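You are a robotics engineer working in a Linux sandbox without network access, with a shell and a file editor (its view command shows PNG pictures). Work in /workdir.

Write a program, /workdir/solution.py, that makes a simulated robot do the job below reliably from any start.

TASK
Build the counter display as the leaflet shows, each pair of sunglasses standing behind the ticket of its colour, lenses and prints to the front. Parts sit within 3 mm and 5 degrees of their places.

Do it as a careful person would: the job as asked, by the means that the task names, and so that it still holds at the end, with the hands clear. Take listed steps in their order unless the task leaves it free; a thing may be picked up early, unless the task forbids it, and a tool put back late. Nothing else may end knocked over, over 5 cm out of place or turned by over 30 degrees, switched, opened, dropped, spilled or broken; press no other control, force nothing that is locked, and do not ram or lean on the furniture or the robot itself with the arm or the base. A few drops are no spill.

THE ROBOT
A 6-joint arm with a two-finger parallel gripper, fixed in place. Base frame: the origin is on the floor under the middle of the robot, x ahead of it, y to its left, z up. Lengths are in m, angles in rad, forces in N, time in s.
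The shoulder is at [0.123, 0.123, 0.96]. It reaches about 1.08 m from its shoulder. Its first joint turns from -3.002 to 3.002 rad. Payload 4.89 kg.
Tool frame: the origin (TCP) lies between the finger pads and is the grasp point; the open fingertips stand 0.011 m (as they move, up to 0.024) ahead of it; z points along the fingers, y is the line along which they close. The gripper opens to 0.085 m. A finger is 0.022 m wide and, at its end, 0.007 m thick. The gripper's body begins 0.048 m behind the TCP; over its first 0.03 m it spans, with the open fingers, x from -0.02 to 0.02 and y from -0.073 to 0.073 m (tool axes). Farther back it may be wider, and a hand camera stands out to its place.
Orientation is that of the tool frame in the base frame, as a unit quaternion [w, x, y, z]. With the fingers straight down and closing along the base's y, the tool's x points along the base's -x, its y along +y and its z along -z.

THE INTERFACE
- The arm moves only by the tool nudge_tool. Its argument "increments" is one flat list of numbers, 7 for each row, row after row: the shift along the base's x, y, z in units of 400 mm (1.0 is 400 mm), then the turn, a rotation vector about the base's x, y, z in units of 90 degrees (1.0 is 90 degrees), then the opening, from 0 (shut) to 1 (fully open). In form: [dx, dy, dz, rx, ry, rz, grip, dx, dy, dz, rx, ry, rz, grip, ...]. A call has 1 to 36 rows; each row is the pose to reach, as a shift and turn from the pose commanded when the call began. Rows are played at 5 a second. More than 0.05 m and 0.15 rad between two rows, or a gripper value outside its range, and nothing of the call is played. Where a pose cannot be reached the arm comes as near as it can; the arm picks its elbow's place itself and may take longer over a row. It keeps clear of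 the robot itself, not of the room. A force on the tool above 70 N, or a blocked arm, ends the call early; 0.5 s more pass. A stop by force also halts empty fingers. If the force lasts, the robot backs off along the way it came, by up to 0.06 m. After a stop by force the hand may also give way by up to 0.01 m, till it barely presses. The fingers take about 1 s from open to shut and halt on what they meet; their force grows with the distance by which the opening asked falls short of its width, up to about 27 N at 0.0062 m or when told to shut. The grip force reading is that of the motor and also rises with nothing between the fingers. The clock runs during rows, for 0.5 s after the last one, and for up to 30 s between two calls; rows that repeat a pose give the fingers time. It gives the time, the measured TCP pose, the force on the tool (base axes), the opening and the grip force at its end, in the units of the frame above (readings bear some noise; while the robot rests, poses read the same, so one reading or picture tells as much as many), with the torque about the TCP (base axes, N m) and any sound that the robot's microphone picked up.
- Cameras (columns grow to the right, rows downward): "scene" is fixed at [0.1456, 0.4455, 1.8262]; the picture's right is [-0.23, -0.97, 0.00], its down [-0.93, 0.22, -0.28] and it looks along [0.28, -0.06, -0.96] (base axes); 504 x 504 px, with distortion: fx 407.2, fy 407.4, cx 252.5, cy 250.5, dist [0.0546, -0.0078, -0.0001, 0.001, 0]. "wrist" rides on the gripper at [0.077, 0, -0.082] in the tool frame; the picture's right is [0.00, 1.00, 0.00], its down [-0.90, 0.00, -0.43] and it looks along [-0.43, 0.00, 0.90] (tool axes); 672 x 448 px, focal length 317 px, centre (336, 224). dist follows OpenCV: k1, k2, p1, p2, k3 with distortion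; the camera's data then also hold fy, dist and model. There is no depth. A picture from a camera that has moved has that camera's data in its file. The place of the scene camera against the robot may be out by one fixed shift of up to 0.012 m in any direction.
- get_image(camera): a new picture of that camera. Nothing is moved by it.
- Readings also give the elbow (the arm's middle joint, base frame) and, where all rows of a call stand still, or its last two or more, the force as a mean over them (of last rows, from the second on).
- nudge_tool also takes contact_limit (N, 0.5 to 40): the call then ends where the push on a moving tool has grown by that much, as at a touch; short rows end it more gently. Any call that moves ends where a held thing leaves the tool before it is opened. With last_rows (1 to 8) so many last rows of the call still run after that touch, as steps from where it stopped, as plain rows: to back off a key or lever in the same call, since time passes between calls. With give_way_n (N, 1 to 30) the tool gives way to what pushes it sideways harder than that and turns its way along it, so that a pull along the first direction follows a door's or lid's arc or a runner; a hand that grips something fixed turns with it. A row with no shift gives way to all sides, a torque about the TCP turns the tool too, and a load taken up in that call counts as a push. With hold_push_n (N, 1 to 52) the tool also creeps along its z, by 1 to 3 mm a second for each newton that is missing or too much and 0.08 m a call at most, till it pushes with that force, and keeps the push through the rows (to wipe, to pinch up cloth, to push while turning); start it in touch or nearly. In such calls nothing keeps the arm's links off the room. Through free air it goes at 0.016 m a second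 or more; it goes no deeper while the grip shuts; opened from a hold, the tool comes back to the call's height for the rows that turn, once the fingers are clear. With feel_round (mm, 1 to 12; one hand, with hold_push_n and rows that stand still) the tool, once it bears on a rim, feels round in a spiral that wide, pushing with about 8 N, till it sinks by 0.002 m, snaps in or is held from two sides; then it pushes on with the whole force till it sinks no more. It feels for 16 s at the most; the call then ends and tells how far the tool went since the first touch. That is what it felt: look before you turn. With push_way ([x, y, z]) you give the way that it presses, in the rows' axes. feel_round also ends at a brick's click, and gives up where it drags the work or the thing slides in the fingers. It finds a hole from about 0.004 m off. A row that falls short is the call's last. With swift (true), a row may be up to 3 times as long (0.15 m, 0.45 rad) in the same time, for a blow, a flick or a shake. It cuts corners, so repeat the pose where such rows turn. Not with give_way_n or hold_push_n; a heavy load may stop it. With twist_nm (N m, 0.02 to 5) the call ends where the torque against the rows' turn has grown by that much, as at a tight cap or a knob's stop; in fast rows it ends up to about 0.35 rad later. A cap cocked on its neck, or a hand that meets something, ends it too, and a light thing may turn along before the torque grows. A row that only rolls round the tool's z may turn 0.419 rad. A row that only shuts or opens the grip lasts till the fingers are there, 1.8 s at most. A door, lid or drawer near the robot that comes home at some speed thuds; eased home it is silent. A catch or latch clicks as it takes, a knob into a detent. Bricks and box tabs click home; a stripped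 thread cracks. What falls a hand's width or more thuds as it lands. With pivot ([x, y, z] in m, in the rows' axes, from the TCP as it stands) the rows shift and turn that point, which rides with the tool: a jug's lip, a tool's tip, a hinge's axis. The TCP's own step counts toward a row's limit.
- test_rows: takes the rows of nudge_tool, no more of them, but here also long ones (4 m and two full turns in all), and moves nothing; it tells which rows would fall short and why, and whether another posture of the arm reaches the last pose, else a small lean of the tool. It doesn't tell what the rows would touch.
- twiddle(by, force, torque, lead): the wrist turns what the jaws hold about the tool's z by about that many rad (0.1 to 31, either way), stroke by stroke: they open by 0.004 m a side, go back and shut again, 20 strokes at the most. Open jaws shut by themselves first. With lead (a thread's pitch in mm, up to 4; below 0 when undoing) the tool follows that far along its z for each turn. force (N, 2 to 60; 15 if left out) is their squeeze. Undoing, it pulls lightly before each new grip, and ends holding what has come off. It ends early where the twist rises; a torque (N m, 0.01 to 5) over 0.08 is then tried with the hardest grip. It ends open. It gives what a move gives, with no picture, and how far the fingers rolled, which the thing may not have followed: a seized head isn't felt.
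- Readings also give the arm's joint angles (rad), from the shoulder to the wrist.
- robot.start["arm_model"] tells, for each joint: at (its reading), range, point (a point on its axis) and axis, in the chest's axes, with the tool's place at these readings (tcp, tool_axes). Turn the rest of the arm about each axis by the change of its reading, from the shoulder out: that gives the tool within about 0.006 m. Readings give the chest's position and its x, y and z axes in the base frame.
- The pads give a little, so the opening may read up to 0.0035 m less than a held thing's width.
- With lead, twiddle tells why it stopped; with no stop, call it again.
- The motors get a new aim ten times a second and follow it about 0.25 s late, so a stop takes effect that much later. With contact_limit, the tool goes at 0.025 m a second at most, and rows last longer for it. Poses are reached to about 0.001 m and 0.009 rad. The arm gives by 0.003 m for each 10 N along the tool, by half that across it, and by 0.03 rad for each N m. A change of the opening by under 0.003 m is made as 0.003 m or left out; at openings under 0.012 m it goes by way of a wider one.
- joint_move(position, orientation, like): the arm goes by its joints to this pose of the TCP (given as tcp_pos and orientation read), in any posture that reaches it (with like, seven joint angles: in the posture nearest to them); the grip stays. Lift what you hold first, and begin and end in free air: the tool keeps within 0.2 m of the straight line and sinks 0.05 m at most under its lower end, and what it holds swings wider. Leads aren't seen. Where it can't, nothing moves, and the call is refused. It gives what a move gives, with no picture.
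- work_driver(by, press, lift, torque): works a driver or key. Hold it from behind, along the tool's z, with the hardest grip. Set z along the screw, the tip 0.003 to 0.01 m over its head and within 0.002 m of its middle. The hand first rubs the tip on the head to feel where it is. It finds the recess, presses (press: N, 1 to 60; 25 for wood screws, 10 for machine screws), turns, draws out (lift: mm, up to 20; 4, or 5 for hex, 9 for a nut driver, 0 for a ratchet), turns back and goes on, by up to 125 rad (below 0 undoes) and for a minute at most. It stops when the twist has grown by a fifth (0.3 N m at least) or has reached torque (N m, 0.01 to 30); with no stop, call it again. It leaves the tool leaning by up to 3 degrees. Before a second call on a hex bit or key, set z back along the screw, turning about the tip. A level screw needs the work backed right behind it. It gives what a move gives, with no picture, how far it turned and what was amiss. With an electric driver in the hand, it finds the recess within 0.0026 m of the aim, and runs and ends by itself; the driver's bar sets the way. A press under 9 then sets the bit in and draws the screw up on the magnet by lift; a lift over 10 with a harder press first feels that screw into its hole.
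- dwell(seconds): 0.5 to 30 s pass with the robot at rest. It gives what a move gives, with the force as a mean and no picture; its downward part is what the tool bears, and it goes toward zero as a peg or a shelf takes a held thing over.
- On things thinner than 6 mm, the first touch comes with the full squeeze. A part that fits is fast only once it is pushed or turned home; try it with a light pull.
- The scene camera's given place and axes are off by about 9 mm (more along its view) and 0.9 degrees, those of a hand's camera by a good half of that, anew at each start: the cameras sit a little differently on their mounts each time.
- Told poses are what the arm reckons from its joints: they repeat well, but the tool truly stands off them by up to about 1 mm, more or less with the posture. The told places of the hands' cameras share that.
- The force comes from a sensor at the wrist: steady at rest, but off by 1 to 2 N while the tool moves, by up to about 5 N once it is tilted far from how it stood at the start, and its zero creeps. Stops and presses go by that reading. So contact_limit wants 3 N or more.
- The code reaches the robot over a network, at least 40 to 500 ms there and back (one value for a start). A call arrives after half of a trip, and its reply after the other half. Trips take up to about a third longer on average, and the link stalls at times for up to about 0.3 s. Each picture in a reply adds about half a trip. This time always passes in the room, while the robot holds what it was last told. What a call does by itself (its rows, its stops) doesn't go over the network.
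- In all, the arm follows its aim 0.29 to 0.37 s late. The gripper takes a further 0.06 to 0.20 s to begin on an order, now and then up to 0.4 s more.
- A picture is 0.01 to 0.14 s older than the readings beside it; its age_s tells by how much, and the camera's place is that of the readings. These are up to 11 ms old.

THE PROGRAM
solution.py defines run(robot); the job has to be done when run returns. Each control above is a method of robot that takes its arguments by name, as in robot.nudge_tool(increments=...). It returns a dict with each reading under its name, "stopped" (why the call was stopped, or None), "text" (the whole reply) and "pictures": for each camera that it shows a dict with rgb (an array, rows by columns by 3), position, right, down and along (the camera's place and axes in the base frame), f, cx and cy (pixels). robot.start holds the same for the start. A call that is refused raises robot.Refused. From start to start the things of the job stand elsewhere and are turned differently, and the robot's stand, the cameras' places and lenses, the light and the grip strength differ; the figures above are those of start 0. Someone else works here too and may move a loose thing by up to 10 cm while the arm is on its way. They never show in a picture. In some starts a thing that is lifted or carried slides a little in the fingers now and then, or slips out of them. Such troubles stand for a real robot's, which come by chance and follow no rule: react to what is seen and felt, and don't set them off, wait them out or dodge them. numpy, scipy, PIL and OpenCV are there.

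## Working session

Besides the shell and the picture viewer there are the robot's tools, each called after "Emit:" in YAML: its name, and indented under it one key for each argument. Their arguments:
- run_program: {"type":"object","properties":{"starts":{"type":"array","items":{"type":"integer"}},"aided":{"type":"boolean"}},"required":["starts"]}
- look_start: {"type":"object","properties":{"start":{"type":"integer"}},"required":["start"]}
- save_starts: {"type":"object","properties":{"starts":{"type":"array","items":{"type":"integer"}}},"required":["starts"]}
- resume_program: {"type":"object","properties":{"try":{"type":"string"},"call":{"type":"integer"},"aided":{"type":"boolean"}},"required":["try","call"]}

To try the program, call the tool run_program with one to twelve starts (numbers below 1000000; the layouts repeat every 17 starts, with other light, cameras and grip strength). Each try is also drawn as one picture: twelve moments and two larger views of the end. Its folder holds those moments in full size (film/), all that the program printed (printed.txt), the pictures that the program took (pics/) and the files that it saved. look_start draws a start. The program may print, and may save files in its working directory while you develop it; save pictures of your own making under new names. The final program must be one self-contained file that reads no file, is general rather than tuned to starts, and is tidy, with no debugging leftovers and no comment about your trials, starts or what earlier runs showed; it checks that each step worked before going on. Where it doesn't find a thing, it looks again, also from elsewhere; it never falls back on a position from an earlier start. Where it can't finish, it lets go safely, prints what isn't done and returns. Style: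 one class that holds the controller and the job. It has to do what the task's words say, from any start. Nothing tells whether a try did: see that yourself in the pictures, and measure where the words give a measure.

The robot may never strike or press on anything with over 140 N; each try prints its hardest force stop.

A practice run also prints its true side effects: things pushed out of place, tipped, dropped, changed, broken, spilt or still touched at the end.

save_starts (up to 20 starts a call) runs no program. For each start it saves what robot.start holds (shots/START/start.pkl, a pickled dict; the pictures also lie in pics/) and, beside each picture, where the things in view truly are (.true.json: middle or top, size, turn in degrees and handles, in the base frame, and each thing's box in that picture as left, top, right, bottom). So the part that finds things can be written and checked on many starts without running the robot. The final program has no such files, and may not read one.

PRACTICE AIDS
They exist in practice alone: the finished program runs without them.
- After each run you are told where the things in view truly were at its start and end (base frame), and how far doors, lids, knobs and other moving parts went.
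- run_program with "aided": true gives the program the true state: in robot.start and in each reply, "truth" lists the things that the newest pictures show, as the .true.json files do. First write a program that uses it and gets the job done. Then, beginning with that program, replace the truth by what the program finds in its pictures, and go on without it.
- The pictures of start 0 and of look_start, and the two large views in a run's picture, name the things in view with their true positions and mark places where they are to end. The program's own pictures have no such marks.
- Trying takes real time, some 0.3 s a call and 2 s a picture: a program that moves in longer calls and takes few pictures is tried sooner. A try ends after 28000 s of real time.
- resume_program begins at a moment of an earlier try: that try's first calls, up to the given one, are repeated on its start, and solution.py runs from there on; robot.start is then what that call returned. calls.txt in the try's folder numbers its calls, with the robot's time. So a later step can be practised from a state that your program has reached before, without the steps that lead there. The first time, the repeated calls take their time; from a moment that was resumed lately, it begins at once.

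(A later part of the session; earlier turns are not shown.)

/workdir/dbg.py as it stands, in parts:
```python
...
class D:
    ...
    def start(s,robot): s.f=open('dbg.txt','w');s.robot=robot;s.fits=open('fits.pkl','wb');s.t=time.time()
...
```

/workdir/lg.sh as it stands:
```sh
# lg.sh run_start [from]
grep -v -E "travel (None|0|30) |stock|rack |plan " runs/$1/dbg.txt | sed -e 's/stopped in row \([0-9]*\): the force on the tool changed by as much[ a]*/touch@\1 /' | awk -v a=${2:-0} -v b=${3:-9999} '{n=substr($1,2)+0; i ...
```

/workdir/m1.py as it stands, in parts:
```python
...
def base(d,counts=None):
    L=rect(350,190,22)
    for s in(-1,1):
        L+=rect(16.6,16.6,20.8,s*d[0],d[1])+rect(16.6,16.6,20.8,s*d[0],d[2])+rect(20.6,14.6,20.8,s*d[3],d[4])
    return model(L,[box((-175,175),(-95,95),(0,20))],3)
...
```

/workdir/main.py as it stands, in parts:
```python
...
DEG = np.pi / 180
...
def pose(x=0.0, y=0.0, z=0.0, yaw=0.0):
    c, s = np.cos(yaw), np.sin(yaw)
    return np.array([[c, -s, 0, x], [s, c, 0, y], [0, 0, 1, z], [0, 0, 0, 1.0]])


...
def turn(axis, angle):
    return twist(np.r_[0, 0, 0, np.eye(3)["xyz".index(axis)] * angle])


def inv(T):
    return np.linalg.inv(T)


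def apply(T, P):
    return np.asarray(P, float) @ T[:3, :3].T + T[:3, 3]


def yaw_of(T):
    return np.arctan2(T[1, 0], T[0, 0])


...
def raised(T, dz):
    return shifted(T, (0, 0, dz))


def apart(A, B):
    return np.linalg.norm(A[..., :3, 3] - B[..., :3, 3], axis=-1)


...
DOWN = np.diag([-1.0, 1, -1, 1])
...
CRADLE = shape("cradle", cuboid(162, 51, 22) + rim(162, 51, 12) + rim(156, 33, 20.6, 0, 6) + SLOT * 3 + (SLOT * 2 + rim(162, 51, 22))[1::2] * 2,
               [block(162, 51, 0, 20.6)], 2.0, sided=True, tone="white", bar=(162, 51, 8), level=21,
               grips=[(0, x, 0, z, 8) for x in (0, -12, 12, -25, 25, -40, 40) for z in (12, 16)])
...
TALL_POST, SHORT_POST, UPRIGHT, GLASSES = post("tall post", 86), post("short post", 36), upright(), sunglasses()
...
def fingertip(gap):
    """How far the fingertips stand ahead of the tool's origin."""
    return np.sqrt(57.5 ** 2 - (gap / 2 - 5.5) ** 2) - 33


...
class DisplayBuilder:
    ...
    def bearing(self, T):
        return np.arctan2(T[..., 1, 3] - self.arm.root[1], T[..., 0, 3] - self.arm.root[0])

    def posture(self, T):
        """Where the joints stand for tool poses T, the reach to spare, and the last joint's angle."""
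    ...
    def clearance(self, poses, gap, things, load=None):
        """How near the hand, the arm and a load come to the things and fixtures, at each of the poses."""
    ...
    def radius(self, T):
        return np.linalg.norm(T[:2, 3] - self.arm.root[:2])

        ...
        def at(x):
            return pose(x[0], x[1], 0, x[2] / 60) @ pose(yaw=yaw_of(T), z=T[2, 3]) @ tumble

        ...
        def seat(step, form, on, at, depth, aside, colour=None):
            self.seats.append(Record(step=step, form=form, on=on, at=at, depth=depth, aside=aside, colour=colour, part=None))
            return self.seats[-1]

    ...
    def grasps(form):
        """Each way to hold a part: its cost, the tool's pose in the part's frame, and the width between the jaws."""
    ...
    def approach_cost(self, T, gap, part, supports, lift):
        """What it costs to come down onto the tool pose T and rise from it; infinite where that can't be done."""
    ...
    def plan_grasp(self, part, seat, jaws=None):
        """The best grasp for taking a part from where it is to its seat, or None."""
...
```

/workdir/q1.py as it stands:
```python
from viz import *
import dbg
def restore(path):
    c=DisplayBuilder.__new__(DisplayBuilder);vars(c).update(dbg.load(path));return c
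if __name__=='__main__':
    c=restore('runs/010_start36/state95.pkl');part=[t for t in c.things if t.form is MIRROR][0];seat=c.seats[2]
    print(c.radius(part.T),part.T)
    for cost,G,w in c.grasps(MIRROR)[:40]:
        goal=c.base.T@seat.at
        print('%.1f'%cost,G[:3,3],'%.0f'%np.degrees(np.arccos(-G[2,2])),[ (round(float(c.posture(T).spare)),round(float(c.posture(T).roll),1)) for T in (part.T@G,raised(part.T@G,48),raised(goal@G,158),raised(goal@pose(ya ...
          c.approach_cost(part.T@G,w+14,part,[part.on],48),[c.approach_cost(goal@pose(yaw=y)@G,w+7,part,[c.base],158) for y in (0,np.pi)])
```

```bash
cd /workdir && sh lg.sh 017_start35 100 125; cat > t9.py <<'E'
from viz import *
from q1 import restore
c=restore('runs/017_start37/state240.pkl');part=[t for t in c.things if t.form is SHORT_POST and not t.on][0];seat=[s for s in c.seats if not s.part][0]
print(c.radius(part.T),np.degrees(yaw_of(part.T)-c.bearing(part.T))%90,seat.at[:3,3])
for cost,G,w in c.grasps(part.form):
    T=part.T@G
    if c.posture(T).spare>-15:
        print('%.1f'%cost,G[:3,3],'%.0f'%np.degrees(np.arccos(-G[2,2])),[(round(float(c.posture(U).spare)),round(float(c.posture(U).roll),1)) for U in (T,raised(T,30))],c.approach_cost(T,w+14,part,[],30),
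        [round(c.approach_cost(c.base.T@seat.at@pose(yaw=y*np.pi/2)@G,w+7,part,[c.base],24),1) for y in range(4)])
c=restore('runs/017_start35/state317.pkl');part=[t for t in c.things if t.form is CRADLE and not t.on][0]
print(c.radius(part.T),np.degrees(yaw_of(part.T)-c.bearing(part.T))%180)
for t in c.things:
    if apart(t.T,part.T)<300: print(t.form.name,(inv(part.T)@t.T)[:3,3],np.degrees(yaw_of(inv(part.T)@t.T)).round())
print(apply(inv(part.T),c.arm.root))
E
python3 t9.py
```

```text
#100 placed upright 0.77 143 [0.48 0.92 -0.00] [0.09 -0.03 0.18]
#100 ===== mirror None [0.00 74.0 22.0]
#103 grasp 6.66 [-1.86 0.00 87.2] 8.00 25.0
#105 pregrasp 0.66 227 [-0.81 0.57 -0.03] [0.16 -0.09 0.14]
#107   move touch@23 [-0.26 0.24 5.27] gap 24.7 F [-0.30 -0.20 1.70] ()
#108 SETBACK the fingers met something on their way round the mirror
#108 ===== mirror None [0.00 74.0 22.0]
#110 grasp 6.66 [1.86 0.00 87.2] 8.00 25.0
#112 pregrasp 0.84 227 [0.19 0.09 -0.21] [-0.10 0.16 0.06]
#114   move touch@24 [0.35 1.03 5.00] gap 24.7 F [-0.70 -0.60 1.50] ()
#115 SETBACK the fingers met something on their way round the mirror
#115 ===== mirror None [0.00 74.0 22.0]
#117 grasp 6.66 [1.86 0.00 87.2] 8.00 25.0
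#119 pregrasp 0.71 227 [0.64 0.16 -0.06] [0.06 0.09 0.61]
#122 gripped 4.20 3.00 [-0.20 -1.20 8.50] [-0.16 0.01 -4.15]
1008.535185166485 35.86417372815499 [ 85. -56.   6.]
4.1 [-0.   -6.28 39.11] 24 [(-8, -0.8), (-9, -0.8)] inf [np.float32(20.6), np.float32(20.6), inf, np.float32(20.6)]
4.1 [-0.   -6.28 39.11] 24 [(-8, 2.3), (-9, 2.3)] inf [np.float32(20.6), np.float32(20.6), inf, np.float32(20.6)]
4.7 [-0.   -6.28 44.11] 24 [(-8, -0.8), (-9, -0.8)] inf [np.float32(5.8), np.float32(5.8), inf, np.float32(5.8)]
4.7 [-0.   -6.28 44.11] 24 [(-8, 2.3), (-9, 2.3)] inf [np.float32(5.8), np.float32(5.8), np.float64(23.1), np.float32(5.8)]
5.6 [-0.   -8.18 38.1 ] 32 [(13, -0.8), (13, -0.8)] inf [inf, inf, inf, inf]
5.6 [-0.   -8.18 38.1 ] 32 [(13, 2.4), (13, 2.4)] inf [inf, inf, inf, inf]
6.2 [-0.   -8.18 43.1 ] 32 [(13, -0.8), (13, -0.8)] inf [np.float32(6.5), np.float32(6.5), inf, np.float32(6.5)]
6.2 [-0.   -8.18 43.1 ] 32 [(13, 2.4), (13, 2.4)] inf [np.float32(6.5), np.float32(6.5), inf, np.float32(6.5)]
6.8 [-9.93  0.   36.83] 40 [(-11, 0.8), (-10, 0.8)] inf [inf, inf, inf, inf]
6.8 [-9.93  0.   36.83] 40 [(-11, -2.3), (-10, -2.3)] inf [inf, inf, inf, inf]
7.3 [-0.   -9.93 36.83] 40 [(30, -0.8), (31, -0.8)] inf [inf, inf, inf, inf]
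7.3 [-0.   -9.93 36.83] 40 [(30, 2.4), (31, 2.4)] inf [inf, inf, inf, inf]
7.4 [-9.93  0.   41.83] 40 [(-11, 0.8), (-10, 0.8)] inf [np.float32(7.1), np.float32(7.1), np.float32(7.1), inf]
7.4 [-9.93  0.   41.83] 40 [(-11, -2.3), (-10, -2.3)] inf [np.float32(7.1), np.float32(7.1), np.float32(7.1), inf]
7.9 [-0.   -9.93 41.83] 40 [(30, -0.8), (31, -0.8)] inf [np.float32(7.1), np.float32(7.1), inf, np.float32(7.1)]
7.9 [-0.   -9.93 41.83] 40 [(30, 2.4), (31, 2.4)] inf [np.float32(7.1), np.float32(7.1), inf, np.float32(7.1)]
8.6 [-11.48   0.    35.34] 48 [(-7, 0.8), (-5, 0.8)] inf [inf, inf, inf, inf]
8.6 [-11.48   0.    35.34] 48 [(-7, -2.4), (-5, -2.4)] inf [inf, inf, inf, inf]
9.1 [ -0.   -11.48  35.34] 48 [(40, -0.7), (43, -0.7)] inf [inf, inf, inf, inf]
9.1 [ -0.   -11.48  35.34] 48 [(40, 2.4), (43, 2.4)] inf [inf, inf, inf, inf]
9.2 [-11.48   0.    40.34] 48 [(-6, 0.8), (-4, 0.8)] inf [inf, np.float32(7.4), np.float64(9.6), inf]
9.2 [-11.48   0.    40.34] 48 [(-6, -2.4), (-4, -2.4)] inf [np.float32(7.4), inf, np.float32(7.4), inf]
9.7 [ -0.   -11.48  40.34] 48 [(41, -0.7), (43, -0.7)] inf [np.float32(7.4), np.float64(9.6), inf, inf]
9.7 [ -0.   -11.48  40.34] 48 [(41, 2.4), (43, 2.4)] inf [inf, np.float32(7.4), inf, np.float32(7.4)]
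10.5 [-12.81   0.    33.64] 56 [(-9, 0.7), (-5, 0.7)] inf [inf, inf, inf, inf]
10.5 [-12.81   0.    33.64] 56 [(-9, -2.4), (-5, -2.4)] inf [inf, inf, inf, inf]
11.0 [ -0.   -12.81  33.64] 56 [(44, -0.6), (48, -0.6)] inf [inf, inf, inf, inf]
11.0 [ -0.   -12.81  33.64] 56 [(44, 2.5), (48, 2.5)] inf [inf, inf, inf, inf]
11.1 [-12.81   0.    38.64] 56 [(-8, 0.7), (-5, 0.7)] inf [inf, np.float64(9.4), inf, inf]
11.1 [-12.81   0.    38.64] 56 [(-8, -2.4), (-5, -2.4)] inf [np.float32(7.4), inf, np.float32(7.4), inf]
11.6 [ -0.   -12.81  38.64] 56 [(45, -0.6), (48, -0.6)] inf [np.float64(9.4), inf, inf, inf]
11.6 [ -0.   -12.81  38.64] 56 [(45, 2.5), (48, 2.5)] inf [inf, np.float32(7.4), inf, np.float32(7.4)]
1017.6738796766208 82.54891656636211
cradle [0. 0. 0.] 0.0
[  131.97 -1009.08   220.56]
```

View /workdir/runs/017_start35/film.png

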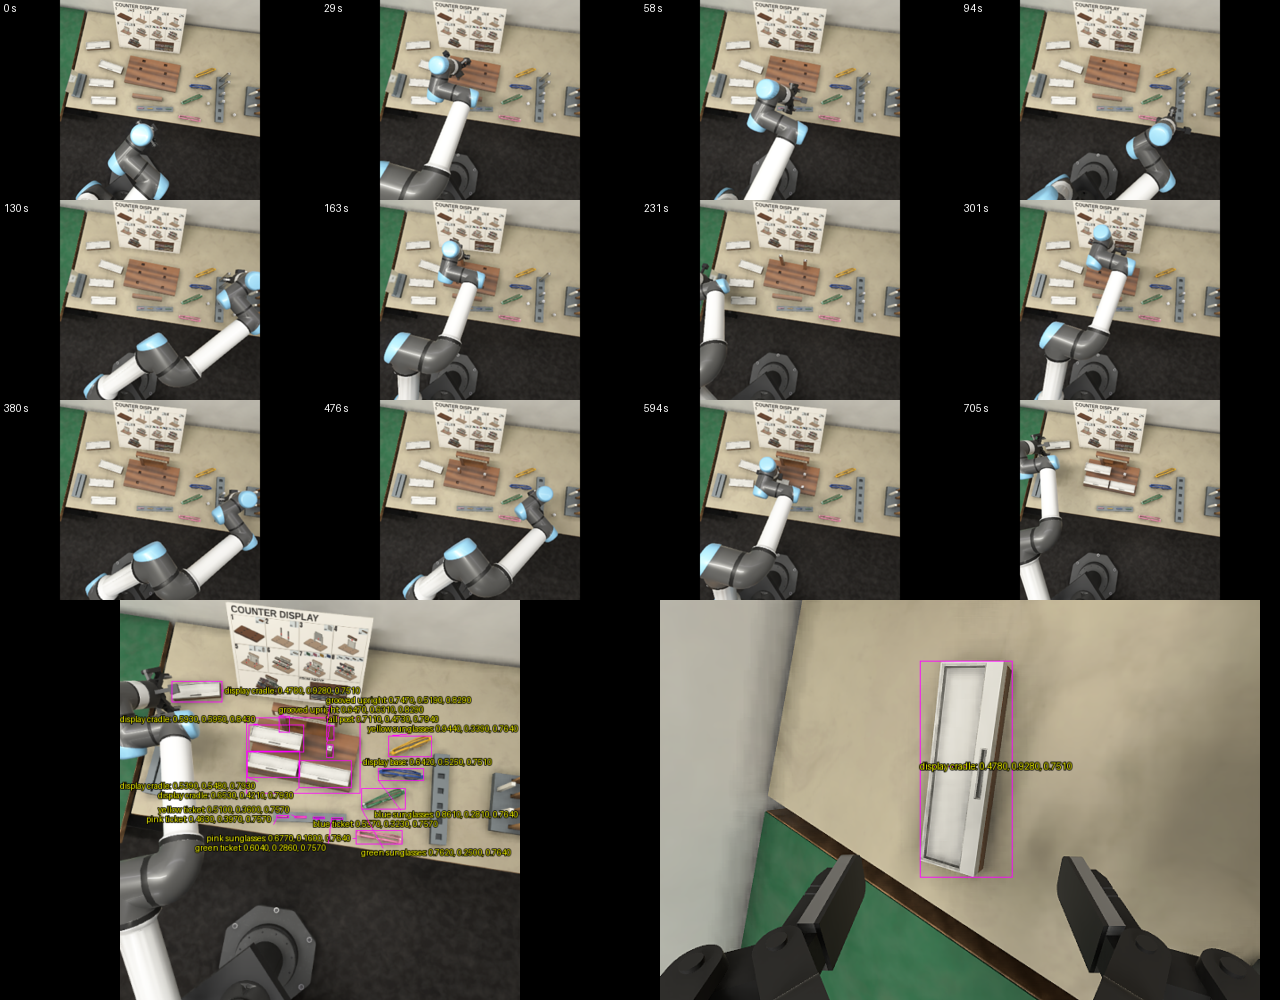

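```bash
cd /workdir && cat > t9.py <<'E'
from viz import *
from q1 import restore
def who(c,poses,gap,skip):
    fx=c.fixtures;out=[]
    for i,f in enumerate(fx):
        for j in range(len(f[0])):
            c.fixtures=[(f[0][j:j+1],f[1][j:j+1])];out.append(('fix%d.%d'%(i,j),c.clearance(poses,gap,[]).min()))
    c.fixtures=[]
    for t in c.things:
        if t is not skip: out.append((t.form.name+str(t.colour or ''),c.clearance(poses,gap,[t]).min()))
    c.fixtures=fx
    return [(n,round(float(d))) for n,d in out if d<10]
if __name__=='__main__':
  c=restore('runs/017_start37/state240.pkl');part=[t for t in c.things if t.form is SHORT_POST and not t.on][0]
  for cost,G,w in c.grasps(part.form):
    T=part.T@G
    if c.posture(T).spare>5 and cost<9: print('%.1f'%cost,G[:3,3],who(c,np.array([T,raised(T,30)]),w+8,part))
  for t in c.things:
    if apart(t.T,part.T)<200: print(t.form.name,(inv(pose(*part.T[:3,3],c.bearing(part.T)))@t.T)[:3,3])
  c=restore('runs/017_start35/state317.pkl');thing=[t for t in c.things if t.form is CRADLE and not t.on][0]
  side=-1;start=thing.T;wall,top,depth=(6+16.5*side,22,4.5)
  for tilt, flip in itertools.product((10, 20, 30, 40, 50), (1, -1)):
    hook = pose(0, wall - side * (depth * np.tan(tilt * DEG) + 4), top - depth, flip * side * 90 * DEG)
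    T = start @ hook @ turn("y", flip * tilt * DEG) @ DOWN @ pose(11 * flip, 0, -fingertip(60))
    print(tilt,flip,c.posture(T).spare,c.posture(T).roll,who(c,np.array([T,raised(T,30)]),60,thing))
  seat=[s for s in c.seats if not s.part][0]
  for d in range(15,200,15):
    thing.T=start@pose(0,-d);print(d,getattr(c.plan_grasp(thing,seat),'cost',None),end='; ')
E
python3 t9.py
```

```text
5.6 [-0.   -8.18 38.1 ] [('fix0.1', -1)]
5.6 [-0.   -8.18 38.1 ] [('fix0.1', -1)]
6.2 [-0.   -8.18 43.1 ] [('fix0.1', -1)]
6.2 [-0.   -8.18 43.1 ] [('fix0.1', -1)]
7.3 [-0.   -9.93 36.83] [('fix0.1', -9), ('post rack', 10)]
7.3 [-0.   -9.93 36.83] [('fix0.1', -9)]
7.9 [-0.   -9.93 41.83] [('fix0.1', -9)]
7.9 [-0.   -9.93 41.83] [('fix0.1', -9)]
sunglasses [-143.45   40.7    -0.67]
short post [0. 0. 0.]
10 1 -58.953371105012366 3.139497476762024 []
10 -1 -58.953371105012366 -0.0020951768277691005 []
20 1 -19.090118271012557 3.139499235930145 []
20 -1 -19.090118271012557 -0.002093417659648032 []
30 1 14.425048177435883 3.139573679777885 []
30 -1 14.425048177435883 -0.0020189738119081573 []
40 1 39.550799940622596 3.1397283270618566 [('cradle', 5)]
40 -1 39.550799940622596 -0.0018643265279366592 [('cradle', 5)]
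50 1 54.424160548285954 3.139966975032594 [('cradle', 6)]
50 -1 54.424160548285954 -0.0016256785571991045 [('cradle', 6)]
15 None; 30 None; 45 None; 60 None; 75 None; 90 17.40245259782031; 105 13.734465618710097; 120 12.458549304504459; 135 12.458549304504459; 150 12.458549304504459; 165 12.458549304504459; 180 12.458549304504459; 195 12.458549304504459; 
```

```bash
cd /workdir && python3 - <<'E'
import cv2
a=cv2.imread('runs/017_start37/film.png');cv2.imwrite('v/a.png',a[600:])
E
```

```text
(no output)
```

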